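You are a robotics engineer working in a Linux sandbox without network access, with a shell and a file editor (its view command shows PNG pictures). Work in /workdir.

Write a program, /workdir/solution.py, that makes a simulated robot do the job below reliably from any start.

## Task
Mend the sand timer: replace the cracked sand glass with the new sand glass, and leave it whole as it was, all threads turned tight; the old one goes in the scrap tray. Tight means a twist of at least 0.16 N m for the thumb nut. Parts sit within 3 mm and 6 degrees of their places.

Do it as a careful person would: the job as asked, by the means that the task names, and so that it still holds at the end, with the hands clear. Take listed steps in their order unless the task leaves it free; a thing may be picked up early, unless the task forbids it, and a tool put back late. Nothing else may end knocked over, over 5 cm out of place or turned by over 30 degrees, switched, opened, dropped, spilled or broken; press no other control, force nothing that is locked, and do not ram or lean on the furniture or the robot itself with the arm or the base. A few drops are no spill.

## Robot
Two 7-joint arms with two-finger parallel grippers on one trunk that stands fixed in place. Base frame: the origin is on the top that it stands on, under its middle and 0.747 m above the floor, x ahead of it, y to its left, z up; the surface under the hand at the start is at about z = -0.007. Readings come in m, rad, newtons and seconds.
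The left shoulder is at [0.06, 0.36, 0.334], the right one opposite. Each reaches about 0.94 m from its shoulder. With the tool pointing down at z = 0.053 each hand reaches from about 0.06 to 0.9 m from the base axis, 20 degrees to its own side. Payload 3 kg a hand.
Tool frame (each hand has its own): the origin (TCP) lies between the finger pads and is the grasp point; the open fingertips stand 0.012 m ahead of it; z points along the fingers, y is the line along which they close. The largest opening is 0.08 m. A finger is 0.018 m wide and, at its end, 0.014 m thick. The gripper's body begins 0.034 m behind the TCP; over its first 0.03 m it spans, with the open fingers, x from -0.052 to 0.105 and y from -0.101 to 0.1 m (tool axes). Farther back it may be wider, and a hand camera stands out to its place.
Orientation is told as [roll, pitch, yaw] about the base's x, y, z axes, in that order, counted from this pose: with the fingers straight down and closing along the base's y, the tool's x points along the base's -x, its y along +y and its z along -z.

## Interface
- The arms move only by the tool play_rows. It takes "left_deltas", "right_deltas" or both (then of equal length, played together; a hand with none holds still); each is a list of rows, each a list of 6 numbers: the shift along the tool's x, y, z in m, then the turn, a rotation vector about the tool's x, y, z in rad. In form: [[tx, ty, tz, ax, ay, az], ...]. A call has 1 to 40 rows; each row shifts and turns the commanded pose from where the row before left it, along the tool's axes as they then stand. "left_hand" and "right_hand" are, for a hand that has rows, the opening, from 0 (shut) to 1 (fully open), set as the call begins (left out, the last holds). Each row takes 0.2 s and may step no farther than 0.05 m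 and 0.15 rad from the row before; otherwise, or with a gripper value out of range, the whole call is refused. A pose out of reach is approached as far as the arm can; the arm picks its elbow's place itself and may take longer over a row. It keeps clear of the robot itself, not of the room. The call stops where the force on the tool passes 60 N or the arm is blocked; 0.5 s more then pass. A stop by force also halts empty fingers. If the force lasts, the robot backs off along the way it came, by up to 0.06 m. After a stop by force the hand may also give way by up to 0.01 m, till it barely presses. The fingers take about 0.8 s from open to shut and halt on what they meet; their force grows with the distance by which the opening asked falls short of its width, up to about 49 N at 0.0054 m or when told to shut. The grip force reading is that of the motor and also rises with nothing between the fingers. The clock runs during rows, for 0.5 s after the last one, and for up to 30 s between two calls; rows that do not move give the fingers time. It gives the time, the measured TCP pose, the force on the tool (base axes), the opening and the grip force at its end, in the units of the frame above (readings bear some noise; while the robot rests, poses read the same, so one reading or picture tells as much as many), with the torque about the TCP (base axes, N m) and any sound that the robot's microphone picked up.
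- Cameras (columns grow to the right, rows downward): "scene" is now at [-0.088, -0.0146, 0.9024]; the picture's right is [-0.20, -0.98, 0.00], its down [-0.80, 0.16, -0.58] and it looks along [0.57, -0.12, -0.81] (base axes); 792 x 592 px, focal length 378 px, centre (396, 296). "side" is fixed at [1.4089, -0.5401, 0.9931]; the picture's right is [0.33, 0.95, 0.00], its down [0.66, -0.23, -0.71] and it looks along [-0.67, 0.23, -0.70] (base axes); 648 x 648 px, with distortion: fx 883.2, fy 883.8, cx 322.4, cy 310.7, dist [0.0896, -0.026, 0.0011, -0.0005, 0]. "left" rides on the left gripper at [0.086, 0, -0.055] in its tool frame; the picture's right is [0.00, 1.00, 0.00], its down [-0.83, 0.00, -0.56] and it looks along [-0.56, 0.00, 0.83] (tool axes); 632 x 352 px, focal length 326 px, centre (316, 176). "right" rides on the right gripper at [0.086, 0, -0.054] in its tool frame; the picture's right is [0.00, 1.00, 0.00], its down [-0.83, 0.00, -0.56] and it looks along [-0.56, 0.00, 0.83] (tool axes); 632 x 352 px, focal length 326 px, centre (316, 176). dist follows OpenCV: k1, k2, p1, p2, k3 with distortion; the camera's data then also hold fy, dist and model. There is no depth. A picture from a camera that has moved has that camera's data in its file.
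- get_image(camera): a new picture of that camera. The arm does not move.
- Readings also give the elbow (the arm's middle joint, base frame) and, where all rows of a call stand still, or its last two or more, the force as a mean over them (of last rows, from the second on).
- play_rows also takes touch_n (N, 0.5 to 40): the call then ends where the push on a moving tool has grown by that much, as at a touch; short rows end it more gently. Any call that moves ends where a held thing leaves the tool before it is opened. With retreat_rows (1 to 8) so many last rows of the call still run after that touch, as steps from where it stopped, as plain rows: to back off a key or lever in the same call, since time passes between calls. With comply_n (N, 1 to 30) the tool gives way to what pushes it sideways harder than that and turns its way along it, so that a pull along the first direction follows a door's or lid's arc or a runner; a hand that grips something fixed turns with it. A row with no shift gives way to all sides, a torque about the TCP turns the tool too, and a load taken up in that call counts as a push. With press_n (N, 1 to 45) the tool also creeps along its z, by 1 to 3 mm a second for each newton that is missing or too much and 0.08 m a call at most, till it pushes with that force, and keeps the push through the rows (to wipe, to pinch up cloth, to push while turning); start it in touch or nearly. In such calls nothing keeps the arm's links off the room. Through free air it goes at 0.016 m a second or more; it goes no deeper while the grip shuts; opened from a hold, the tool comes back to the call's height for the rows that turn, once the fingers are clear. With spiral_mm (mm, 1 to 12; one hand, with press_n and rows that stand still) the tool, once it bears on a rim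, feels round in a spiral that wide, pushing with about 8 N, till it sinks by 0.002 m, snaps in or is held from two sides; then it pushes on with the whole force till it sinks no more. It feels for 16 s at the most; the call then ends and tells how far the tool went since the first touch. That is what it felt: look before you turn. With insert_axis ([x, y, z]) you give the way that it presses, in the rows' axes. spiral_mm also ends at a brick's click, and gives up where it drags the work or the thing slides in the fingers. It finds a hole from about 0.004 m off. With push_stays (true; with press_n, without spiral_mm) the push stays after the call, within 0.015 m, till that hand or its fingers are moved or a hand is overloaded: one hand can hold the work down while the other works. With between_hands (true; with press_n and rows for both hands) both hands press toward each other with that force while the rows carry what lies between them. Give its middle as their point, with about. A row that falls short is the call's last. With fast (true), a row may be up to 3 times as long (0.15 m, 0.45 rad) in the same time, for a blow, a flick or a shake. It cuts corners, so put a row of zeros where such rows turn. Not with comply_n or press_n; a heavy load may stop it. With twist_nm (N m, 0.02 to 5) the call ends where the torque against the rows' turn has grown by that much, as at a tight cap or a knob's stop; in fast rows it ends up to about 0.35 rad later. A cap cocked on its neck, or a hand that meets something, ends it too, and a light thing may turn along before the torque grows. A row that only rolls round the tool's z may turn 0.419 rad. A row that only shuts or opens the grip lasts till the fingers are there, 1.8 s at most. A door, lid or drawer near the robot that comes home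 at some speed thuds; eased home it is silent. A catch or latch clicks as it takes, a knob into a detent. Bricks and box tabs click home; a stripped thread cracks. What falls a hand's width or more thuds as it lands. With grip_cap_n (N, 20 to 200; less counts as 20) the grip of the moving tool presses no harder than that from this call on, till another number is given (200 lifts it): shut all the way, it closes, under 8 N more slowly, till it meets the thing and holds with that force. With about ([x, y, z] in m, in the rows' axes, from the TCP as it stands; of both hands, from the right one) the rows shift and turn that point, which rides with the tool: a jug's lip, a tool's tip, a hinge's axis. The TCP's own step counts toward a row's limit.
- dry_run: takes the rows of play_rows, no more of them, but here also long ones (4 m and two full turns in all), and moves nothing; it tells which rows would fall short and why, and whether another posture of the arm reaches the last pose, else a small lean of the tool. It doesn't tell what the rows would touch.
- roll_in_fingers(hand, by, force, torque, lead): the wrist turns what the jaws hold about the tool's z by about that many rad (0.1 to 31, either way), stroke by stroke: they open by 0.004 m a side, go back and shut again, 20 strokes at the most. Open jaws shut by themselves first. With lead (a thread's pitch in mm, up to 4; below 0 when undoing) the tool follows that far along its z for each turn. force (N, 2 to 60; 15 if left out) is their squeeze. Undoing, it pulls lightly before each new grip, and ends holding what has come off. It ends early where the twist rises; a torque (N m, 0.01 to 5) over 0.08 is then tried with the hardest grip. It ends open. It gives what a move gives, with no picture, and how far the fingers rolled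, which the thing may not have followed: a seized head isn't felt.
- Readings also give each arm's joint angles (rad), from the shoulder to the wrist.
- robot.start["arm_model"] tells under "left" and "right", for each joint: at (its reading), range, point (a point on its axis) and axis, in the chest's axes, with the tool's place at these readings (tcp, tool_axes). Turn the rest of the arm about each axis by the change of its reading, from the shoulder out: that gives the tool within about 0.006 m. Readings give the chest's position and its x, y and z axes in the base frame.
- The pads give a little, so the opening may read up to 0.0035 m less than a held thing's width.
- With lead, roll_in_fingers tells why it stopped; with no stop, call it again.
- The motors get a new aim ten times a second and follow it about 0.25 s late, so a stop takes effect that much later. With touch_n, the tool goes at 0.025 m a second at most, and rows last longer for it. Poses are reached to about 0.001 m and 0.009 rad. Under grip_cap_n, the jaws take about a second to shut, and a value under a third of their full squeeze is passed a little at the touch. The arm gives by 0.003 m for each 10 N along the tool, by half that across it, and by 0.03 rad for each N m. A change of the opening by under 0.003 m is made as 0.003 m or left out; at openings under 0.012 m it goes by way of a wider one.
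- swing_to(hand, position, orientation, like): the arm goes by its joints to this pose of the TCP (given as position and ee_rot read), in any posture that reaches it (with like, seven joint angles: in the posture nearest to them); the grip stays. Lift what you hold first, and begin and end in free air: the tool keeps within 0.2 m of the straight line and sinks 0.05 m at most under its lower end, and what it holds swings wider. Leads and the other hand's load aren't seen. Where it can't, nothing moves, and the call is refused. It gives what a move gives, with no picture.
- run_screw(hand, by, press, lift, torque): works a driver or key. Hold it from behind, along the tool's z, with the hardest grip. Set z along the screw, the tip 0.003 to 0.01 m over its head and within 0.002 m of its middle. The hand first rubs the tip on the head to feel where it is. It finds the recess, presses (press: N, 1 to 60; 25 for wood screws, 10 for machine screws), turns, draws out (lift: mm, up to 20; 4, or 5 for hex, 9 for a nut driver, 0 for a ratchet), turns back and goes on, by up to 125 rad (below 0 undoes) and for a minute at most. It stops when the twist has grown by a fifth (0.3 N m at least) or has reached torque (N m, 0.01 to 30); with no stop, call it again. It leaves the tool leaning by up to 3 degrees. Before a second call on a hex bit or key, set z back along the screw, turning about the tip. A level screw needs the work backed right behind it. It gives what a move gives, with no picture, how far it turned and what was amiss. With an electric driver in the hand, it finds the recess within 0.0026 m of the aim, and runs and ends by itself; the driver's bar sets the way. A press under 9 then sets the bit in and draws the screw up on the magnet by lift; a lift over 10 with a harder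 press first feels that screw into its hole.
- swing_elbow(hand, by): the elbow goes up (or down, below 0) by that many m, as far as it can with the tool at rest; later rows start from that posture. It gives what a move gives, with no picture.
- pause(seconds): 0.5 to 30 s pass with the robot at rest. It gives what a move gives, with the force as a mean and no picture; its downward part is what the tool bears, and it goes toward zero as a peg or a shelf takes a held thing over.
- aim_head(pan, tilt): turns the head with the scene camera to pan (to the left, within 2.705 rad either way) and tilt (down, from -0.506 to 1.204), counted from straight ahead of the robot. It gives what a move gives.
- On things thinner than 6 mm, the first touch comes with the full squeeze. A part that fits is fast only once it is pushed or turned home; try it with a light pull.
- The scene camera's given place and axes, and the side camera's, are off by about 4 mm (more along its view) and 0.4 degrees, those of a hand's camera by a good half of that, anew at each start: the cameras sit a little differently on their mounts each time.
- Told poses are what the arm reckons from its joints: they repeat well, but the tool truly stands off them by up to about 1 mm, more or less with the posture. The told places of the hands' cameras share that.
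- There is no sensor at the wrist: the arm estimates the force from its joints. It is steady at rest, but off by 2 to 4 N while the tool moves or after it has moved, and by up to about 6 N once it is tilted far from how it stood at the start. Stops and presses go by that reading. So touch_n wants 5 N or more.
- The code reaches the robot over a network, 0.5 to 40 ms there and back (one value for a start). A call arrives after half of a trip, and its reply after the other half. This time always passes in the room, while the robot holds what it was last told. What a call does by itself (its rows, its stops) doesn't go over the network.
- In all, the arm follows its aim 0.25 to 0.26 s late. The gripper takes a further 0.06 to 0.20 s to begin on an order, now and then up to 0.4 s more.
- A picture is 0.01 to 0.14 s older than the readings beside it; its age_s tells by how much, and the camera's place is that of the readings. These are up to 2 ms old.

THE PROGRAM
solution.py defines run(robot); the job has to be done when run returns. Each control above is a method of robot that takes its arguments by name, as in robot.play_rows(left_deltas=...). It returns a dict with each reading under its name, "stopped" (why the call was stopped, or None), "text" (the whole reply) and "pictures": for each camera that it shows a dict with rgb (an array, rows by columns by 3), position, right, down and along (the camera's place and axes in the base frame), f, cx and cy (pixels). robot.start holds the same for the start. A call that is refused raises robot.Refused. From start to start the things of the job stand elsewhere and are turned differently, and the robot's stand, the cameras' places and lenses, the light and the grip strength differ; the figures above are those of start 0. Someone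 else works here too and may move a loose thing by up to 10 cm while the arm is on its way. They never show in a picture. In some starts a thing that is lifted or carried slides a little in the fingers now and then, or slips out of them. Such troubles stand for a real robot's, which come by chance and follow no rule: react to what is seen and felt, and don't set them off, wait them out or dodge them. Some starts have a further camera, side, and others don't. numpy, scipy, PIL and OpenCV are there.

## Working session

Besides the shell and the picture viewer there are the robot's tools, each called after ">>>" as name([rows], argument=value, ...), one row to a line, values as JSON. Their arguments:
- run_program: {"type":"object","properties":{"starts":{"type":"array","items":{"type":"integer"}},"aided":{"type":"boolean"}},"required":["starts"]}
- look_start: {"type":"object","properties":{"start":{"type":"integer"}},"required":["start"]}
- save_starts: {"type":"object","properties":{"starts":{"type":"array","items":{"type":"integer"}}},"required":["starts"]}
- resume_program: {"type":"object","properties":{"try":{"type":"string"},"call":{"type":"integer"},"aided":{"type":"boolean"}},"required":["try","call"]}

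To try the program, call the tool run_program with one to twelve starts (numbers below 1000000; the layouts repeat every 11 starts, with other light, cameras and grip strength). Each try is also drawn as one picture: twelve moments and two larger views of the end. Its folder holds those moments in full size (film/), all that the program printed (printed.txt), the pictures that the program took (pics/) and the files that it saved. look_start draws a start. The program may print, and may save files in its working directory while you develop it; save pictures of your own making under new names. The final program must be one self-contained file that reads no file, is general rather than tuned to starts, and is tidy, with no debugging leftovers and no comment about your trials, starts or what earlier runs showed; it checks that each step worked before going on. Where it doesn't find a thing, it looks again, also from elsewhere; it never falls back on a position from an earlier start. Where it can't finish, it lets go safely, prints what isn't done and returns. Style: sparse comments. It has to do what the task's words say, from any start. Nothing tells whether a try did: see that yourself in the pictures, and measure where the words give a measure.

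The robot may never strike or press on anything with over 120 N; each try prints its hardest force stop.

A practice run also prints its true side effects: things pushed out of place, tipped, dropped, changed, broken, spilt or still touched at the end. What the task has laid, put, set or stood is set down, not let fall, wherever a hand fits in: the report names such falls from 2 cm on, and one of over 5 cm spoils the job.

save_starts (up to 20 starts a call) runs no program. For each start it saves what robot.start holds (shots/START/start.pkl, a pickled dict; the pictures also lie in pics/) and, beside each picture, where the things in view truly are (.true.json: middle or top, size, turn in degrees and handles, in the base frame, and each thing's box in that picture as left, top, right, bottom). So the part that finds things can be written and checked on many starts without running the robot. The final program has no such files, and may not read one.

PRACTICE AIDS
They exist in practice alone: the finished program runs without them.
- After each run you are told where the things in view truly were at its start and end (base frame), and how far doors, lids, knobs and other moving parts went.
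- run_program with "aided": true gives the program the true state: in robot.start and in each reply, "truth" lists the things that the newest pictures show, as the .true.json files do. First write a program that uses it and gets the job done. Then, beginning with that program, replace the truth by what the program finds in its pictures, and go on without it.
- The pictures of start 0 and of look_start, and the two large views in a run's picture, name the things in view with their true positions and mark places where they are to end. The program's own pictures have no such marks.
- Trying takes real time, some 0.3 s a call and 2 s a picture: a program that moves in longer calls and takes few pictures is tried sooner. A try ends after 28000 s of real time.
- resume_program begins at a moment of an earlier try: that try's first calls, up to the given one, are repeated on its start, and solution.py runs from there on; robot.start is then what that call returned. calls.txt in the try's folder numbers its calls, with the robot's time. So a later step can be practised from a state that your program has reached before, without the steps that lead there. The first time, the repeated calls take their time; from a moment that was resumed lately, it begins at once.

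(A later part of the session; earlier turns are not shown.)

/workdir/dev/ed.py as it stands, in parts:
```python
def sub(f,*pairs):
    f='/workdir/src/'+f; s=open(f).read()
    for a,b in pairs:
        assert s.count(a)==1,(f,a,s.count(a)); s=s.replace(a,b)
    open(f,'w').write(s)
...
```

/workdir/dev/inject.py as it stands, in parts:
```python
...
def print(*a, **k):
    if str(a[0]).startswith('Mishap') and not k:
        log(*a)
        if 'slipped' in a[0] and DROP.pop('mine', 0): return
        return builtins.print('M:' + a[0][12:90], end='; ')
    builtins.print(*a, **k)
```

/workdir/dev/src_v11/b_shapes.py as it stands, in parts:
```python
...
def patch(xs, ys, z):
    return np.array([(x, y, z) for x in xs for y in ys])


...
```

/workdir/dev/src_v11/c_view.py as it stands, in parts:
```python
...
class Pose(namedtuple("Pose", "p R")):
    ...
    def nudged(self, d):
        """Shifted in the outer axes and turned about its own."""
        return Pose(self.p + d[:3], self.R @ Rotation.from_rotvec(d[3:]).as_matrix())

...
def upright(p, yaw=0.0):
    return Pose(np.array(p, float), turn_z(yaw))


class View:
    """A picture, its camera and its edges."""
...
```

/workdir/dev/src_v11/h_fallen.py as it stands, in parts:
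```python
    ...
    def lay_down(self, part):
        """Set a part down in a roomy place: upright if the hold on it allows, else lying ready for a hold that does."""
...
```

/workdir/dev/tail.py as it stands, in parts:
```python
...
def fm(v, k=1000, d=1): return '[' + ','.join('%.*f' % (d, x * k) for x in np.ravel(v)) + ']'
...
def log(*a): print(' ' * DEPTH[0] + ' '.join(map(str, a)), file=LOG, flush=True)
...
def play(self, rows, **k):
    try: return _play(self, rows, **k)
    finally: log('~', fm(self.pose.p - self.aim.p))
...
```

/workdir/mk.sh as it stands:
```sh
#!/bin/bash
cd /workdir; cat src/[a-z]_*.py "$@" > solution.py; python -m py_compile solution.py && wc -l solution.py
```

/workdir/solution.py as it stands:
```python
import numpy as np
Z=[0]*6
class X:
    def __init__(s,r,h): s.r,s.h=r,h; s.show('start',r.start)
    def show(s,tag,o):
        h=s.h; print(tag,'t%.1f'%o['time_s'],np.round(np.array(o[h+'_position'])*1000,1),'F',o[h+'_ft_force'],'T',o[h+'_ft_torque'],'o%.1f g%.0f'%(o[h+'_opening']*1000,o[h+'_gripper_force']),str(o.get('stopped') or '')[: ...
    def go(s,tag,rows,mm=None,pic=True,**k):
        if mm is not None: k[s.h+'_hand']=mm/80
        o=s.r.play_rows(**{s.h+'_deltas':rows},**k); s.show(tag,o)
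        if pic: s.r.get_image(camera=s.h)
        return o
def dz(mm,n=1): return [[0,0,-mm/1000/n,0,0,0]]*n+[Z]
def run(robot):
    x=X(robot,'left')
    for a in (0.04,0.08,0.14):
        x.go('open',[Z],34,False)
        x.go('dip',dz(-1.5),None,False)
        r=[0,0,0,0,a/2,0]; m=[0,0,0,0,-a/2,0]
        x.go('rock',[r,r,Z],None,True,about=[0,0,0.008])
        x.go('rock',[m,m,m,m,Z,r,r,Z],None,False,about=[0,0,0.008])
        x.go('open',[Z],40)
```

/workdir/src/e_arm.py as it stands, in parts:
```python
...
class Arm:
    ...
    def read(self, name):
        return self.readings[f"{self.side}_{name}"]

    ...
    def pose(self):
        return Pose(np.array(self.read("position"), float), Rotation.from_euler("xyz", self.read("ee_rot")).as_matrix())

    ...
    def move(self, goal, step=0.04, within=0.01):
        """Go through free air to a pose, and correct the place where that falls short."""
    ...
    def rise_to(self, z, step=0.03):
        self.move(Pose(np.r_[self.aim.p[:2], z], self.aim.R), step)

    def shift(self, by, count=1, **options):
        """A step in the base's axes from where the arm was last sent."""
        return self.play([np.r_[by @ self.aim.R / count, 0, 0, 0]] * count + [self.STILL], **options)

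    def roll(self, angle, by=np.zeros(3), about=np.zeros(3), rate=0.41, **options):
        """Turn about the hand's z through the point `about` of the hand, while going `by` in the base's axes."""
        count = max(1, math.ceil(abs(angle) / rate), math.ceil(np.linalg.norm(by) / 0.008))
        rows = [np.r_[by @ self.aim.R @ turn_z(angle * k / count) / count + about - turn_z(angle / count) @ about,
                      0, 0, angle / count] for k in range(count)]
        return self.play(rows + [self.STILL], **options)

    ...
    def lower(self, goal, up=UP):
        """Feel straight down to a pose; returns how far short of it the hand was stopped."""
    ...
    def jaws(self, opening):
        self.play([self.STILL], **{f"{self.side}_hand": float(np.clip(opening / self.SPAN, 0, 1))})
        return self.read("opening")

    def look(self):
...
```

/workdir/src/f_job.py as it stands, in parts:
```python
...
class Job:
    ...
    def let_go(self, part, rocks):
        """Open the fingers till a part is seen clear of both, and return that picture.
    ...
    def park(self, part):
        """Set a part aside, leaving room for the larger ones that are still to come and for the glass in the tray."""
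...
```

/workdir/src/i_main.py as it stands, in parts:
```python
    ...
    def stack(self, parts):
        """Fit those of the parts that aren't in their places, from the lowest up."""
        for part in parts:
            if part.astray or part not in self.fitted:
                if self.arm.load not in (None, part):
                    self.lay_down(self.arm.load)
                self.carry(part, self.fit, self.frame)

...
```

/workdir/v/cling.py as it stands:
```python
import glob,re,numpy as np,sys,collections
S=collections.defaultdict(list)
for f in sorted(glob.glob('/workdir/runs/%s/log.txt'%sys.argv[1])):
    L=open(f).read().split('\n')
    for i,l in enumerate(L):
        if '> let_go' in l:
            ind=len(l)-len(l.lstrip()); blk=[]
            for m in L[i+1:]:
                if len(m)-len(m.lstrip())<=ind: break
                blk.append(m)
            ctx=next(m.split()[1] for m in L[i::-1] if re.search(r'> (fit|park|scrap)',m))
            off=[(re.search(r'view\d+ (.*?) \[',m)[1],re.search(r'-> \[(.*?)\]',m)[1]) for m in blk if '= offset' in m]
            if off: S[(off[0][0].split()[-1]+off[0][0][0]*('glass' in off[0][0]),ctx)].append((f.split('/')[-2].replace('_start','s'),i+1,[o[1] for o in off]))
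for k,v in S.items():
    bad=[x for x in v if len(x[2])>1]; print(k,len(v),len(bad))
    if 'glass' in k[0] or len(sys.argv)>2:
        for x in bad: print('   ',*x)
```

```bash
cd /workdir && python - <<'EOF'
exec(open('dev/ed.py').read())
sub('i_main.py',('''                    self.lay_down(self.arm.load)
                self.carry''','''                    self.park(self.arm.load)
                self.carry'''))
EOF
grep -n "offset\|free_nut" src/*; ls runs/052_start*/ | head -20; ls runs | grep -c .; grep -h -B8 "= set_down" runs/052_start*/log.txt | grep -a "= lower" | awk '{print $NF}' | sort -g | head; sed -n 645,660p runs/056_start97/calls.txt | cut -c1-200; cat v/xp.py; cat dev/cl.py
```

```text
runs/052_start55/:
calls.txt
case0838.pkl
case0855.pkl
case0883.pkl
case0895.pkl
case1022.pkl
case1034.pkl
film
film.png
log.txt
mounts.json
pics
pics.json
printed.txt
solution.py

runs/052_start56/:
calls.txt
film
221
645 967.7 s get_image
646 971.3 s play_rows
647 971.3 s get_image
648 971.6 s get_image
649 972.6 s play_rows
650 975.5 s play_rows
651 978.1 s play_rows
652 979.4 s play_rows
653 980.3 s play_rows
654 981.2 s play_rows
655 982.6 s play_rows
656 982.6 s get_image
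657 984.2 s play_rows
658 985.1 s play_rows
659 986.1 s play_rows
660 987.0 s play_rows
import sys,glob,cv2,numpy as np
F=sorted((f for f in glob.glob(f'/workdir/runs/{sys.argv[1]}*/pics/*.png') if '/000_' not in f),key=lambda f:int(f.split('/')[-1].split('_')[0]))[-int(sys.argv[2]):]
cols=int(sys.argv[3]); s=float(sys.argv[4]) if len(sys.argv)>4 else 1.4
I=[cv2.resize(cv2.imread(f)[:,176:456],None,fx=s,fy=s,interpolation=cv2.INTER_CUBIC) for f in F]; I+=[I[0]*0]*(-len(I)%cols)
cv2.imwrite('/tmp/m.png',np.vstack([np.hstack(I[k:k+cols]) for k in range(0,len(I),cols)]))
exec(open('/workdir/dev/vis.py').read())
def cpics(run):
    C=[l.split() for l in open(f'/workdir/runs/{run}/calls.txt') if 'get_image' in l]
    F=sorted((f for f in glob.glob(f'/workdir/runs/{run}/pics/*.png') if '/000_' not in f),key=lambda f:int(f.split('/')[-1].split('_')[0]))
    return {int(c[0]):f for c,f in zip(C,F)}
CAM=Pose(np.array([-0.086,0,0.055]),Rotation.from_matrix(np.array([[0,1,0],[0.83,0,0.56],[0.56,0,-0.83]]).T*1.0).as_matrix()) if False else None
def hand_of(v):
    a=math.atan2(0.5632,0.8264); R=np.array([[0,1,0],[math.cos(a),0,math.sin(a)],[math.sin(a),0,-math.cos(a)]]).T
    return v.camera@Pose(np.array([-0.086,0,0.055]),R).inverse()
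```

```bash
cd /workdir && grep -a -n -m1 -B16 "= set_down" runs/052_start56/log.txt | cut -c1-170; grep -a -h -B2 "> let_go" runs/052_start*/log.txt | grep -a "= lower" | awk '{print $NF}' | sort -g | awk '{a[NR]=$1} END {for(i=1;i<=12;i++) printf "%s ", a[i]; print "...", a[NR], NR}'
```

```text
578- . 270 t424 r 4 [0.4,0.2,37.0] -0.00 > p [699.9,-279.6,21.6] [-0.2,-0.6,-73.9] F [1.8,-0.8,1.0] Tz-0.06 H [0.3,-0.1,0.6] q [0.04,0.77,0.09] o22.7 g64
579- ~ [0.2,0.1,0.2]
580- . 271 t426 r 8 [0.1,0.1,12.2] 0.00 uch_n=5 > p [700.2,-279.4,14.0] [-0.3,-0.6,-73.9] F [0.0,0.5,-0.6] Tz0.01 H [0.2,-0.2,0.6] q [0.04,0.79,0.09] o22.7 g65 stopped in
581- ~ [0.0,0.0,0.0]
582- . 272 t427 r 4 [0.0,0.0,4.6] 0.00 uch_n=5 > p [700.7,-279.2,14.0] [-0.3,-0.6,-73.9] F [-0.5,0.0,1.0] Tz0.01 H [0.2,-0.2,0.6] q [0.04,0.79,0.09] o22.7 g64 stopped in 
583- ~ [0.0,0.0,0.0]
584- = lower [699.7,-279.7,9.4]y-73.9t0.7 -> 0.00459 
585- > let_go
586-  . 273 t428 r 1 [0.0,0.0,0.0] 0.00 _hand=0.3625 > p [700.6,-279.2,13.9] [-0.3,-0.6,-73.9] F [-0.1,-0.2,0.2] Tz0.01 H [0.3,-0.2,0.7] q [0.04,0.79,0.09] o29.0 g0
587-  ~ [-0.1,0.0,-0.1]
588-  . 274 t429 r 2 [0.0,-0.0,1.0] 0.00 > p [700.3,-279.3,12.7] [-0.3,-0.6,-73.9] F [0.0,-0.4,-0.1] Tz0.05 H [0.3,-0.2,0.6] q [0.04,0.79,0.09] o29.0 g0
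589-  ~ [-0.4,-0.1,-0.3]
590-  . 275 t430 r 4 [-0.0,0.0,-13.0] 0.00 > p [700.2,-279.1,25.3] [-0.2,-0.6,-73.9] F [2.0,0.3,-0.8] Tz0.03 H [0.2,-0.2,0.6] q [0.04,0.76,0.09] o29.0 g0
591-  ~ [-0.5,-0.0,-0.7]
592-  . 276 get_image right timer[439,-199,83]y136 new s[322,-63,64]y76 top p[439,-198,161]y136 thumb[408,-231,168]y-105 thumb[700,-279,8]y-167 thumb[426,-155,168]y-103 c
593-  = offset view276 first thumb nut [701.0,-279.5,-2.4]y-17.1 (0 0.012) -> [0.5,-0.5,0.0] 
594: = set_down [700.0,-280.0,-3.0]y-17.1 0.004 -> True 
0.003203 0.003577 0.003686 0.003758 0.003774 0.003837 0.003941 0.003944 0.003953 0.004016 0.004073 0.004079 ... 0.006374 104
```

```bash
cd /workdir && cat >> dev/tail.py <<'EOF'
_scan = View.scan
def scan(self, solids, pose, shifts, slack):
    r = _scan(self, solids, pose, shifts, slack)
    if traceback.extract_stack(limit=2)[0].name == 'let_go': log('= aside', fm(shifts[r.argmax()] @ self.hand.R), '%.2f' % r.max())
    return r
View.scan = scan
_search2 = search
def search(*a, **k):
    r = _search2(*a, **k)
    if traceback.extract_stack(limit=2)[0].name == 'fit': log('= seen', '%.2f' % r[0][0], fm(r[0][1].p - a[2]))
    return r
EOF
cat > dev/m_cling.py <<'EOF'
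def main(job):
    arm = job.arm = job.arms[0]; part = job.new
    arm.load, arm.held = part, upright([0, 0, -0.118])
    v = arm.look(); pose = arm.pose @ arm.held
    sh = np.array([(x, y, z) for x in range(-10, 11) for y in range(-10, 11) for z in range(-10, 11)]) * 5e-4
    d = sh[v.scan(part.solids, pose, sh, 2.0).argmax()]; print('off', fm(d))
    arm.mount = upright(-d @ v.camera.R)
    part.pose = pose
    job.let_go(part, (0.04, 0.08, 0.12, 0.12))
    arm.shift(arm.aim.R[:, 2] * 0.012, 3)
    arm.rise_to(pose.p[2] + 0.2)
    print(search(job.look(), part.solids, pose.p, 0.004, [pose.R])[0][0])
EOF
./mk.sh dev/tail.py dev/m_cling.py
```

```text
2076 solution.py
```

>>> resume_program(try="056_start97", call=652, aided=true)

```text
start 97: the program ran to its end; ended at 988 s after 8 calls; force stops 0; side effects: none; picture: runs/061_start97/film.png
truly, at the start (base frame, m): timer frame middle [0.448, -0.053, 0.076], turned 48.0 degrees; new sand glass middle [0.372, 0.283, 0.057], turned 82.0 degrees; top plate middle [0.448, -0.053, 0.154], turned 48.0 degrees; thumb nut middle [0.415, -0.023, 0.161], turned 48.0 degrees; thumb nut middle [0.439, -0.097, 0.161], turned 48.0 degrees; thumb nut middle [0.491, -0.039, 0.161], turned 48.0 degrees; cracked sand glass middle [0.448, -0.053, 0.079], turned 48.0 degrees; scrap tray top [0.517, -0.245, -0.005], turned 63.0 degrees; scrap tray middle [0.517, -0.245, 0.006], turned 63.0 degrees
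truly, at the end (base frame, m): timer frame middle [0.44, -0.067, 0.076], turned 26.0 degrees; new sand glass middle [0.441, -0.067, 0.079], turned -4.0 degrees; cork cup middle [0.5, 0.181, -0.004], turned 17.0 degrees; top plate middle [0.42, -0.359, 0.004], turned -68.0 degrees; thumb nut middle [0.561, 0.122, 0.001], turned -153.0 degrees; thumb nut middle [0.54, -0.36, 0.001], turned -150.0 degrees; thumb nut middle [0.44, 0.202, 0.001], turned -133.0 degrees; cracked sand glass middle [0.517, -0.245, 0.053], turned -60.0 degrees; scrap tray top [0.517, -0.245, -0.005], turned 63.0 degrees; timer leaflet middle [0.211, -0.028, 0.123], turned 93.0 degrees; scrap tray middle [0.517, -0.245, 0.006], turned 63.0 degrees
off [-0.5,1.5,3.0]
0.5846028532947802
done 8 calls 987.9 s
```

```bash
cd /workdir && cut -c1-200 runs/061_start97/log.txt; python v/xp.py 061 3 3 1.2
```

```text
. 1 get_image left timer[442,-67,76]y26 new s[442,-68,79]y-2t1 cork [500,181,-4]y17 top p[420,-359,4]y-68 thumb[561,122,1]y-153 thumb[540,-360,1]y-150 thumb[440,202,1]y-133 crack[517,-245,53]y-60
> let_go new glass (0.04 0.08 0.12 0.12)
 . 2 t981 l 1 [0.0,0.0,0.0] 0.00 _hand=0.4125 > p [441.3,-68.1,139.4] [-0.1,-0.7,-123.6] F [-0.3,0.3,0.2] Tz-0.15 H [-0.3,0.5,2.9] q [0.77,0.35,0.07] o33.3 g0
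 ~ [0.1,-0.1,0.4]
 . 3 t984 l 14 [0.0,0.0,0.0] 0.00 about=(0 0 0.008) > p [441.4,-67.9,138.7] [0.0,-0.7,-123.5] F [0.8,0.2,-2.0] Tz-0.14 H [-0.3,0.5,2.9] q [0.77,0.36,0.07] o33.4 g0
 ~ [0.2,0.1,-0.3]
 . 4 t985 l 1 [0.0,0.0,0.0] 0.00 _hand=0.55 > p [441.4,-67.9,138.7] [0.0,-0.7,-123.5] F [0.9,0.2,-2.1] Tz-0.14 H [-0.3,0.5,2.8] q [0.77,0.36,0.07] o44.5 g0
 ~ [0.2,0.1,-0.3]
 . 5 get_image left timer[440,-67,76]y26 new s[441,-67,79]y-4 cork [500,181,-4]y17 top p[420,-359,4]y-68 thumb[561,122,1]y-153 thumb[540,-360,1]y-150 thumb[440,202,1]y-133 crack[517,-245,53]y-60
 = aside [-1.0,-1.0,-0.0] 0.67
= let_go new glass (0.04 0.08 0.12 0.12) -> view0 
. 6 t986 l 4 [-0.0,-0.0,-12.0] 0.00 > p [441.5,-67.9,150.8] [0.0,-0.7,-123.5] F [1.0,1.0,-1.7] Tz-0.14 H [-0.3,0.5,2.9] q [0.77,0.33,0.07] o44.5 g0
~ [0.2,-0.0,-0.2]
. 7 t988 l 4 [-0.8,-0.2,-70.0] 0.00 > p [441.2,-67.8,221.3] [0.0,-0.7,-123.5] F [0.3,0.8,-1.1] Tz-0.11 H [-0.5,0.4,2.9] q [0.75,0.21,0.09] o44.5 g0
~ [-0.1,0.1,0.3]
. 8 get_image left timer[440,-67,76]y26 new s[441,-67,79]y-4 cork [500,181,-4]y17 top p[420,-359,4]y-68 thumb[561,122,1]y-153 thumb[540,-360,1]y-150 thumb[440,202,1]y-133 crack[517,-245,53]y-60
mounts [1.3,-0.9,3.0][0.00,0.00,0.00] [0.0,0.0,0.0][0.00,0.00,0.00] real 10.4669189453125
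```

View /tmp/m.png

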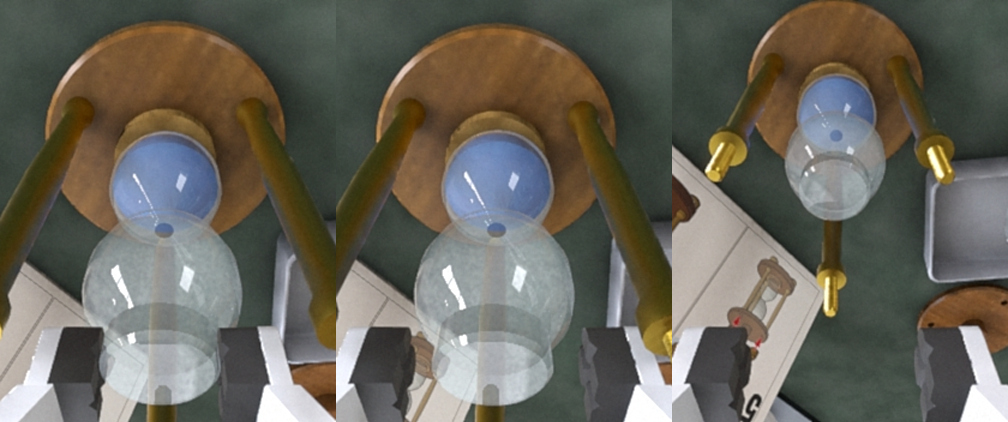

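```bash
cd /workdir && sed -i 's/(0.04, 0.08, 0.12, 0.12)/(0, 0, 0.04, 0.08)/' dev/m_cling.py && ./mk.sh dev/tail.py dev/m_cling.py
```

```text
2076 solution.py
```

>>> resume_program(try="056_start97", call=652, aided=true)

```text
start 97: the program ran to its end; ended at 998 s after 17 calls; force stops 0; side effects: timer glass is still touched; picture: runs/062_start97/film.png
truly, at the start (base frame, m): timer frame middle [0.448, -0.053, 0.076], turned 48.0 degrees; new sand glass middle [0.372, 0.283, 0.057], turned 82.0 degrees; top plate middle [0.448, -0.053, 0.154], turned 48.0 degrees; thumb nut middle [0.415, -0.023, 0.161], turned 48.0 degrees; thumb nut middle [0.439, -0.097, 0.161], turned 48.0 degrees; thumb nut middle [0.491, -0.039, 0.161], turned 48.0 degrees; cracked sand glass middle [0.448, -0.053, 0.079], turned 48.0 degrees; scrap tray top [0.517, -0.245, -0.005], turned 63.0 degrees; scrap tray middle [0.517, -0.245, 0.006], turned 63.0 degrees
truly, at the end (base frame, m): timer frame middle [0.436, -0.064, 0.076], turned 25.0 degrees; new sand glass middle [0.439, -0.066, 0.079], turned -3.0 degrees; cork cup middle [0.5, 0.181, -0.004], turned 17.0 degrees; top plate middle [0.42, -0.359, 0.004], turned -68.0 degrees; thumb nut middle [0.561, 0.122, 0.001], turned -153.0 degrees; thumb nut middle [0.54, -0.36, 0.001], turned -150.0 degrees; thumb nut middle [0.44, 0.202, 0.001], turned -133.0 degrees; cracked sand glass middle [0.517, -0.245, 0.053], turned -60.0 degrees; scrap tray top [0.517, -0.245, -0.005], turned 63.0 degrees; timer leaflet middle [0.211, -0.028, 0.123], turned 93.0 degrees; scrap tray middle [0.517, -0.245, 0.006], turned 63.0 degrees; spares board middle [0.387, 0.347, -0.002], turned 84.0 degrees
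off [-0.5,1.5,3.0]
FAILED 17 998.0 Trouble('the new glass clings to the fingers') ~^^^^^^^^^^^^^^^
```

```bash
cd /workdir && grep -v "^ *~" runs/062_start97/log.txt | cut -c1-130
```

```text
. 1 get_image left timer[442,-67,76]y26 new s[442,-68,79]y-2t1 cork [500,181,-4]y17 top p[420,-359,4]y-68 thumb[561,122,1]y-153 th
> let_go new glass (0 0 0.04 0.08)
 . 2 t980 l 1 [0.0,0.0,0.0] 0.00 _hand=0.55 > p [441.4,-68.1,139.1] [0.0,-0.7,-123.6] F [0.3,0.0,-1.0] Tz-0.10 H [-0.4,0.5,2.9] q 
 . 3 get_image left timer[436,-65,76]y25 new s[435,-64,79]y-2 cork [500,181,-4]y17 top p[420,-359,4]y-68 thumb[561,122,1]y-153 thu
 = aside [-0.5,-7.5,0.0] 0.65
 . 4 t982 l 1 [0.0,0.0,0.0] 0.00 _hand=0.3625 > p [441.8,-68.5,140.3] [-0.2,-0.9,-123.6] F [-0.4,-0.2,0.9] Tz-0.11 H [-0.4,0.5,2.9
 . 5 t983 l 1 [0.0,0.0,0.0] 0.00 _hand=0.55 > p [441.5,-68.5,139.6] [-0.2,-0.9,-123.6] F [-0.3,-0.1,-1.0] Tz-0.07 H [-0.3,0.6,2.8]
 . 6 get_image left timer[435,-64,76]y25 new s[435,-64,79]y-2t1 cork [500,181,-4]y17 top p[420,-359,4]y-68 thumb[561,122,1]y-153 t
 = aside [0.0,-7.5,-0.0] 0.64
 . 7 t984 l 1 [0.0,0.0,0.0] 0.00 _hand=0.3625 > p [441.9,-68.4,140.7] [0.2,-0.7,-123.7] F [0.7,-0.8,3.6] Tz-0.17 H [-0.3,0.5,2.8] 
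 . 8 t986 l 1 [0.0,0.0,0.0] 0.00 _hand=0.4125 > p [441.8,-68.3,140.4] [0.2,-0.7,-123.7] F [0.7,-0.6,-1.3] Tz-0.09 H [-0.3,0.5,2.8]
 . 9 t989 l 14 [0.0,0.0,0.0] 0.00 about=(0 0 0.008) > p [441.1,-68.5,140.2] [-0.1,-0.5,-123.6] F [0.4,0.8,1.9] Tz0.04 H [-0.3,0.5,
 . 10 t990 l 1 [0.0,0.0,0.0] 0.00 _hand=0.55 > p [441.2,-68.6,139.5] [-0.1,-0.5,-123.6] F [0.5,0.2,0.7] Tz0.09 H [-0.3,0.5,2.8] q 
 . 11 get_image left timer[435,-64,76]y25 new s[435,-64,79]y-2 cork [500,181,-4]y17 top p[420,-359,4]y-68 thumb[561,122,1]y-153 th
 = aside [-0.5,-7.5,-0.0] 0.64
 . 12 t991 l 1 [0.0,0.0,0.0] 0.00 _hand=0.3625 > p [441.9,-68.8,140.7] [-0.1,-0.7,-123.6] F [-0.1,0.4,5.0] Tz-0.04 H [-0.3,0.5,2.8
 . 13 t993 l 1 [0.0,0.0,0.0] 0.00 _hand=0.4125 > p [441.8,-68.7,140.6] [-0.1,-0.7,-123.6] F [0.7,-0.3,0.1] Tz-0.06 H [-0.3,0.5,2.9
 . 14 t996 l 14 [0.0,0.0,0.0] 0.00 about=(0 0 0.008) > p [441.7,-68.7,139.9] [-0.3,-0.7,-123.7] F [-0.2,2.0,3.4] Tz-0.14 H [-0.3,0
 . 15 t997 l 1 [0.0,0.0,0.0] 0.00 _hand=0.55 > p [441.5,-68.4,139.0] [-0.3,-0.7,-123.7] F [-0.4,1.7,1.2] Tz-0.13 H [-0.3,0.5,2.9] 
 . 16 get_image left timer[436,-64,76]y25 new s[436,-64,79]y-3 cork [500,181,-4]y17 top p[420,-359,4]y-68 thumb[561,122,1]y-153 th
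 = aside [0.0,-7.0,-0.0] 0.64
 . 17 t998 l 1 [0.0,0.0,0.0] 0.00 _hand=0.3625 > p [441.8,-68.3,140.4] [-0.1,-0.8,-123.7] F [0.1,1.2,2.5] Tz-0.12 H [-0.3,0.5,2.9]
Traceback (most recent call last):
  File "solution.py", line 2044, in run
    main(job)
  File "solution.py", line 2073, in main
    job.let_go(part, (0, 0, 0.04, 0.08))
  File "solution.py", line 2003, in g
    try: r = f(self, *a, **k)
  File "solution.py", line 1168, in let_go
    raise Trouble(f"the {part.name} clings to the fingers")
<run_path>.Trouble: the new glass clings to the fingers

mounts [1.3,-0.9,3.0][0.00,0.00,0.00] [0.0,0.0,0.0][0.00,0.00,0.00] real 27.2680881023407
```

```bash
cd /workdir && for r in 057 058 059 060; do echo == $r; cut -c1-140 runs/${r}_start97/printed.txt | head -24; done; python v/cling.py '05[25]*' | tail -30
```

```text
== 057
start t979.4 [441.2 -68.  139. ] F [-0.4, 0.5, -0.5] T [0.07, 0.13, -0.16] o29.5 g43 stopped in row 4 (left hand): the force  
open t980.4 [441.4 -68.1 139.2] F [0.5, 0.1, -0.5] T [0.02, 0.02, -0.1] o44.3 g0  
wait t981.5 [441.3 -68.1 139.2] F [0.6, -0.1, -0.4] T [0.02, 0.02, -0.09] o44.3 g0  
dip t982.5 [441.5 -68.2 139.2] F [0.0, 0.3, 1.9] T [0.04, 0.06, -0.1] o44.5 g0  
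lift t983.5 [441.6 -68.1 140.5] F [0.6, 0.2, -2.3] T [-0.01, -0.08, -0.14] o44.3 g0  
lift t984.5 [441.7 -68.6 144. ] F [0.2, 0.2, -2.9] T [-0.01, -0.15, -0.19] o44.3 g0  
lift t985.5 [441.6 -68.2 147.7] F [-0.8, 0.8, -1.3] T [0.05, -0.14, -0.07] o44.5 g0  
lift t986.5 [442.1 -68.1 150.7] F [-0.1, 1.0, -1.4] T [0.05, 0.06, -0.01] o44.5 g0  
== 058
start t979.4 [441.2 -68.  139. ] F [-0.4, 0.5, -0.5] T [0.07, 0.13, -0.16] o29.5 g43 stopped in row 4 (left hand): the force  
open t980.3 [441.4 -68.1 139.1] F [0.4, 0.0, -0.5] T [-0.1, -0.01, -0.08] o36.3 g0  
shut t981.5 [441.3 -68.1 139.3] F [-0.3, 0.3, -0.8] T [-0.09, 0.06, -0.09] o29.6 g16  
open t982.9 [441.3 -68.1 139.4] F [0.7, 0.2, -1.2] T [0.09, 0.03, -0.09] o35.5 g0  
shut t984.1 [441.4 -68.4 140. ] F [0.1, 1.0, 2.0] T [0.1, 0.13, -0.05] o29.6 g16  
open t985.0 [441.4 -68.4 139.5] F [0.6, 0.6, 1.2] T [0.08, 0.1, -0.05] o35.7 g0  
shut t986.2 [441.1 -68.2 139.9] F [0.5, 0.0, 1.5] T [0.19, 0.08, 0.0] o29.6 g17  
open t987.2 [441.1 -68.3 139.4] F [0.9, 0.6, 0.8] T [0.13, 0.13, 0.05] o35.5 g0  
shut t988.4 [441.1 -68.3 140.1] F [0.2, 0.2, 2.2] T [0.14, 0.11, -0.01] o29.5 g22  
open t989.3 [441.1 -68.1 139.3] F [0.4, -0.4, 1.0] T [0.18, 0.09, -0.02] o35.5 g0  
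shut t990.5 [441.5 -68.4 140.1] F [0.5, -0.3, 2.5] T [0.17, 0.18, -0.03] o29.6 g16  
open t991.9 [441.2 -68.3 139.6] F [0.7, -0.2, 0.7] T [0.17, 0.16, 0.0] o35.5 g0  
shut t992.9 [441.3 -68.4 140.2] F [0.9, 0.0, 1.7] T [0.05, 0.12, -0.06] o29.3 g43  
open t994.3 [441.1 -68.1 139.3] F [1.3, 0.8, 0.5] T [0.06, 0.18, -0.02] o36.3 g0  
shut t995.7 [441.2 -68.2 140.1] F [0.4, 1.0, 2.0] T [0.0, 0.03, 0.04] o29.3 g43  
open t996.7 [441.2 -68.1 139.6] F [0.6, 1.8, 1.5] T [0.0, 0.08, 0.06] o36.3 g0  
shut t997.6 [441.3 -68.2 140.4] F [0.4, 1.4, 2.2] T [0.03, 0.04, 0.07] o29.3 g43  
open t998.6 [441.2 -68.1 139.7] F [0.3, 1.0, 1.4] T [0.11, 0.05, 0.12] o36.3 g0  
shut t999.6 [441.3 -68.5 140.6] F [0.1, 1.3, 4.6] T [0.05, 0.04, 0.05] o29.3 g43  
open t1001.4 [441.3 -68.4 140.5] F [0.5, 1.3, -0.4] T [0.02, 0.01, 0.04] o36.3 g0  
shut t1002.4 [441.3 -68.4 140.6] F [0.4, 1.4, 0.1] T [0.03, 0.0, 0.03] o29.3 g43  
open t1003.4 [441.3 -68.3 140.4] F [0.8, 1.4, -0.9] T [0.02, 0.02, 0.02] o36.3 g0  
shut t1004.3 [441.5 -68.6 140.6] F [0.7, 1.0, 1.2] T [-0.05, 0.0, -0.03] o29.3 g43  
open t1005.3 [441.4 -68.6 140.5] F [0.2, 1.3, -0.4] T [0.01, 0.03, -0.01] o36.5 g0  
== 059
start t979.4 [441.2 -68.  139. ] F [-0.4, 0.5, -0.5] T [0.07, 0.13, -0.16] o29.5 g43 stopped in row 4 (left hand): the force  
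open t980.3 [441.3 -68.1 139.3] F [0.2, 0.4, -0.3] T [-0.07, -0.01, -0.15] o34.4 g0  
dip t981.2 [441.4 -68.2 139.3] F [-0.3, 0.7, 1.5] T [-0.04, 0.01, -0.16] o34.4 g0  
open t982.2 [441.5 -68.3 139.1] F [0.2, 0.1, 1.5] T [0.01, -0.02, -0.11] o40.3 g0  
dip t984.1 [441.4 -68.4 139.1] F [-1.0, 1.2, 4.3] T [0.0, 0.07, -0.15] o34.4 g0  
open t985.5 [441.4 -68.2 139.2] F [-0.1, 0.6, -0.5] T [-0.09, -0.01, -0.17] o40.3 g0  
dip t987.4 [441.6 -68.5 139.4] F [-1.7, 2.0, 5.4] T [-0.04, 0.1, -0.12] o34.6 g1  
open t988.7 [441.6 -68.5 139.4] F [-0.1, 0.2, -1.1] T [-0.04, -0.02, -0.09] o40.3 g0  
dip t990.6 [441.8 -69.  139.5] F [-1.9, 1.8, 7.3] T [0.05, 0.19, -0.14] o34.6 g1  
open t992.0 [441.7 -68.9 139.5] F [0.6, 0.3, -1.2] T [-0.05, 0.02, -0.04] o40.3 g0  
dip t993.9 [441.3 -68.9 139.4] F [-2.1, 2.5, 11.3] T [0.12, 0.14, 0.07] o34.8 g1  
open t995.3 [441.3 -68.9 139.4] F [0.7, 0.5, -1.1] T [0.0, 0.04, -0.01] o40.3 g0  
dip t997.2 [441.5 -68.7 139.6] F [-2.4, 2.3, 11.1] T [0.18, 0.28, -0.04] o34.8 g2  
open t998.6 [441.4 -68.6 139.6] F [0.9, 0.4, -1.1] T [-0.03, 0.19, -0.13] o40.5 g0  
== 060
start t979.4 [441.2 -68.  139. ] F [-0.4, 0.5, -0.5] T [0.07, 0.13, -0.16] o29.5 g43 stopped in row 4 (left hand): the force  
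open t980.3 [441.3 -68.1 139.3] F [0.2, 0.4, -0.3] T [-0.07, -0.01, -0.15] o34.4 g0  
dip t981.2 [441.5 -68.3 139.2] F [-0.7, 0.5, 2.9] T [0.0, 0.03, -0.17] o34.4 g0  
rock t982.4 [441.6 -68.6 137.4] F [0.2, 0.9, -1.1] T [0.07, -0.02, 0.01] o34.4 g0  
rock t984.6 [441.3 -67.7 137.3] F [-0.2, 0.7, -0.6] T [0.07, -0.07, -0.12] o34.4 g0  
open t985.5 [441.3 -67.7 137.2] F [-0.3, 0.7, -0.9] T [0.09, -0.07, -0.12] o40.5 g0  
open t986.5 [441.3 -67.7 137.2] F [-0.1, 0.7, -0.9] T [0.07, -0.07, -0.11] o34.4 g0  
dip t987.4 [441.4 -67.7 136.2] F [0.3, 0.1, -1.1] T [0.14, 0.01, -0.13] o34.4 g0  
rock t988.6 [441.  -68.3 136.4] F [1.2, 2.1, -1.4] T [-0.14, 0.2, 0.06] o34.4 g0  
rock t990.8 [441.5 -68.  136.3] F [0.2, 0.2, 0.0] T [0.1, 0.02, -0.09] o34.4 g0  
open t991.7 [441.6 -68.  136.2] F [0.4, 0.3, -0.3] T [0.1, 0.01, -0.09] o40.5 g0  
open t992.5 [441.5 -68.  136.2] F [0.3, 0.4, -0.1] T [0.07, 0.03, -0.08] o34.4 g0  
dip t993.4 [441.7 -68.2 136.2] F [-0.6, 1.2, 4.1] T [0.15, 0.1, -0.1] o34.6 g0  
rock t994.6 [440.5 -68.9 135.2] F [0.6, 0.6, 1.1] T [0.03, 0.09, -0.03] o34.4 g0  
rock t996.8 [441.3 -68.3 135.3] F [-0.1, 1.0, 3.0] T [0.06, 0.16, -0.04] o34.6 g0  
open t997.7 [441.1 -68.3 134.1] F [0.7, 0.8, -0.2] T [0.09, 0.05, -0.05] o40.5 g0  
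('nut', 'park') 67 0
('plate', 'park') 19 0
('cup', 'park') 18 5
('glassc', 'scrap') 17 2
    052s57 1525 ['0.5,-3.5,0.0', '0.5,0.0,0.0']
    055s88 1973 ['0.0,-7.0,0.0', '-0.5,-0.5,0.0']
('glassn', 'fit') 17 0
('cup', 'fit') 17 0
('plate', 'fit') 17 0
```

```bash
cd /workdir && cat > dev/m_cling2.py <<'EOF'
def main(job):
    rng = np.random.default_rng(1)
    arm = job.arm = job.arms[0]; part = job.new
    v = arm.look(); pose = arm.pose @ upright([0, 0, -0.118])
    sh = np.array([(x, y, z) for x in range(-10, 11) for y in range(-10, 11) for z in range(-10, 11)]) * 5e-4
    d = sh[v.scan(part.solids, pose, sh, 2.0).argmax()]
    arm.mount = upright(-d @ v.camera.R)
    home = arm.pose; S = arm.STILL
    shifts = patch(np.arange(-5, 6) * 5e-4, np.arange(-0.0085, 0.0085, 5e-4), 0)
    def clings():
        arm.jaws(0.040); v = arm.look()
        return abs(shifts[v.scan(part.solids, pose, shifts @ v.hand.R.T, 2.0).argmax(), 1]) > 0.004
    def wiggle(dip, axis, a):
        arm.jaws(0.034); t = np.zeros(6); t[3 + axis] = a / 2; D = np.r_[0, 0, -dip, 0, 0, 0]
        arm.play([D, S, S, t, t, S, *[-t] * 4, S, t, t, -D], about=[0, 0, 0.008])
    M = dict(A=(0.0015, 1, 0.04), B=(0.003, 1, 0.08), C=(0.002, 2, 0.1), D=(0.002, 0, 0.04), E=(0.003, 1, 0.04))
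    for trial in range(150):
        if trial:
            dz = rng.uniform(-0.0025, 0.004); a = rng.uniform(-0.1, 0.1)
            arm.move(home.nudged([0, 0, dz, 0, 0, a]), 0.005, 0.0004)
            arm.jaws(0); z = arm.pose.p[2] - home.p[2]
            arm.roll(-0.06, UP * 0.003); arm.lower(home.nudged([0, 0, dz - 0.004, 0, 0, 0]))
        else: z = 0
        out = ''
        while clings() and len(out) < 12:
            arm.jaws(0.029); k = rng.choice(list(M)); out += k; wiggle(*M[k])
        if out: arm.jaws(0.029); arm.jaws(0.036)
        print('%.1f%s' % (z * 1000, out), end=' ')
        if len(out) >= 12: break
EOF
./mk.sh dev/tail.py dev/m_cling2.py
```

```text
2093 solution.py
```

>>> resume_program(try="056_start97", call=652, aided=true)

```text
start 97: the program ran to its end; ended at 1100 s after 102 calls; force stops 0; side effects: timer glass is still touched; picture: runs/063_start97/film.png
truly, at the start (base frame, m): timer frame middle [0.448, -0.053, 0.076], turned 48.0 degrees; new sand glass middle [0.372, 0.283, 0.057], turned 82.0 degrees; top plate middle [0.448, -0.053, 0.154], turned 48.0 degrees; thumb nut middle [0.415, -0.023, 0.161], turned 48.0 degrees; thumb nut middle [0.439, -0.097, 0.161], turned 48.0 degrees; thumb nut middle [0.491, -0.039, 0.161], turned 48.0 degrees; cracked sand glass middle [0.448, -0.053, 0.079], turned 48.0 degrees; scrap tray top [0.517, -0.245, -0.005], turned 63.0 degrees; scrap tray middle [0.517, -0.245, 0.006], turned 63.0 degrees
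truly, at the end (base frame, m): timer frame middle [0.436, -0.064, 0.076], turned 26.0 degrees; new sand glass middle [0.438, -0.065, 0.079], turned 3.0 degrees; cork cup middle [0.5, 0.181, -0.004], turned 17.0 degrees; top plate middle [0.42, -0.359, 0.004], turned -68.0 degrees; thumb nut middle [0.561, 0.122, 0.001], turned -153.0 degrees; thumb nut middle [0.54, -0.36, 0.001], turned -150.0 degrees; thumb nut middle [0.44, 0.202, 0.001], turned -133.0 degrees; cracked sand glass middle [0.517, -0.245, 0.053], turned -60.0 degrees; scrap tray top [0.517, -0.245, -0.005], turned 63.0 degrees; timer leaflet middle [0.211, -0.028, 0.123], turned 93.0 degrees; scrap tray middle [0.517, -0.245, 0.006], turned 63.0 degrees; spares board middle [0.387, 0.347, -0.002], turned 84.0 degrees
0.0CC 4.2 3.4 0.7BCDCAAEDECEB done 102 calls 1100.4 s
```

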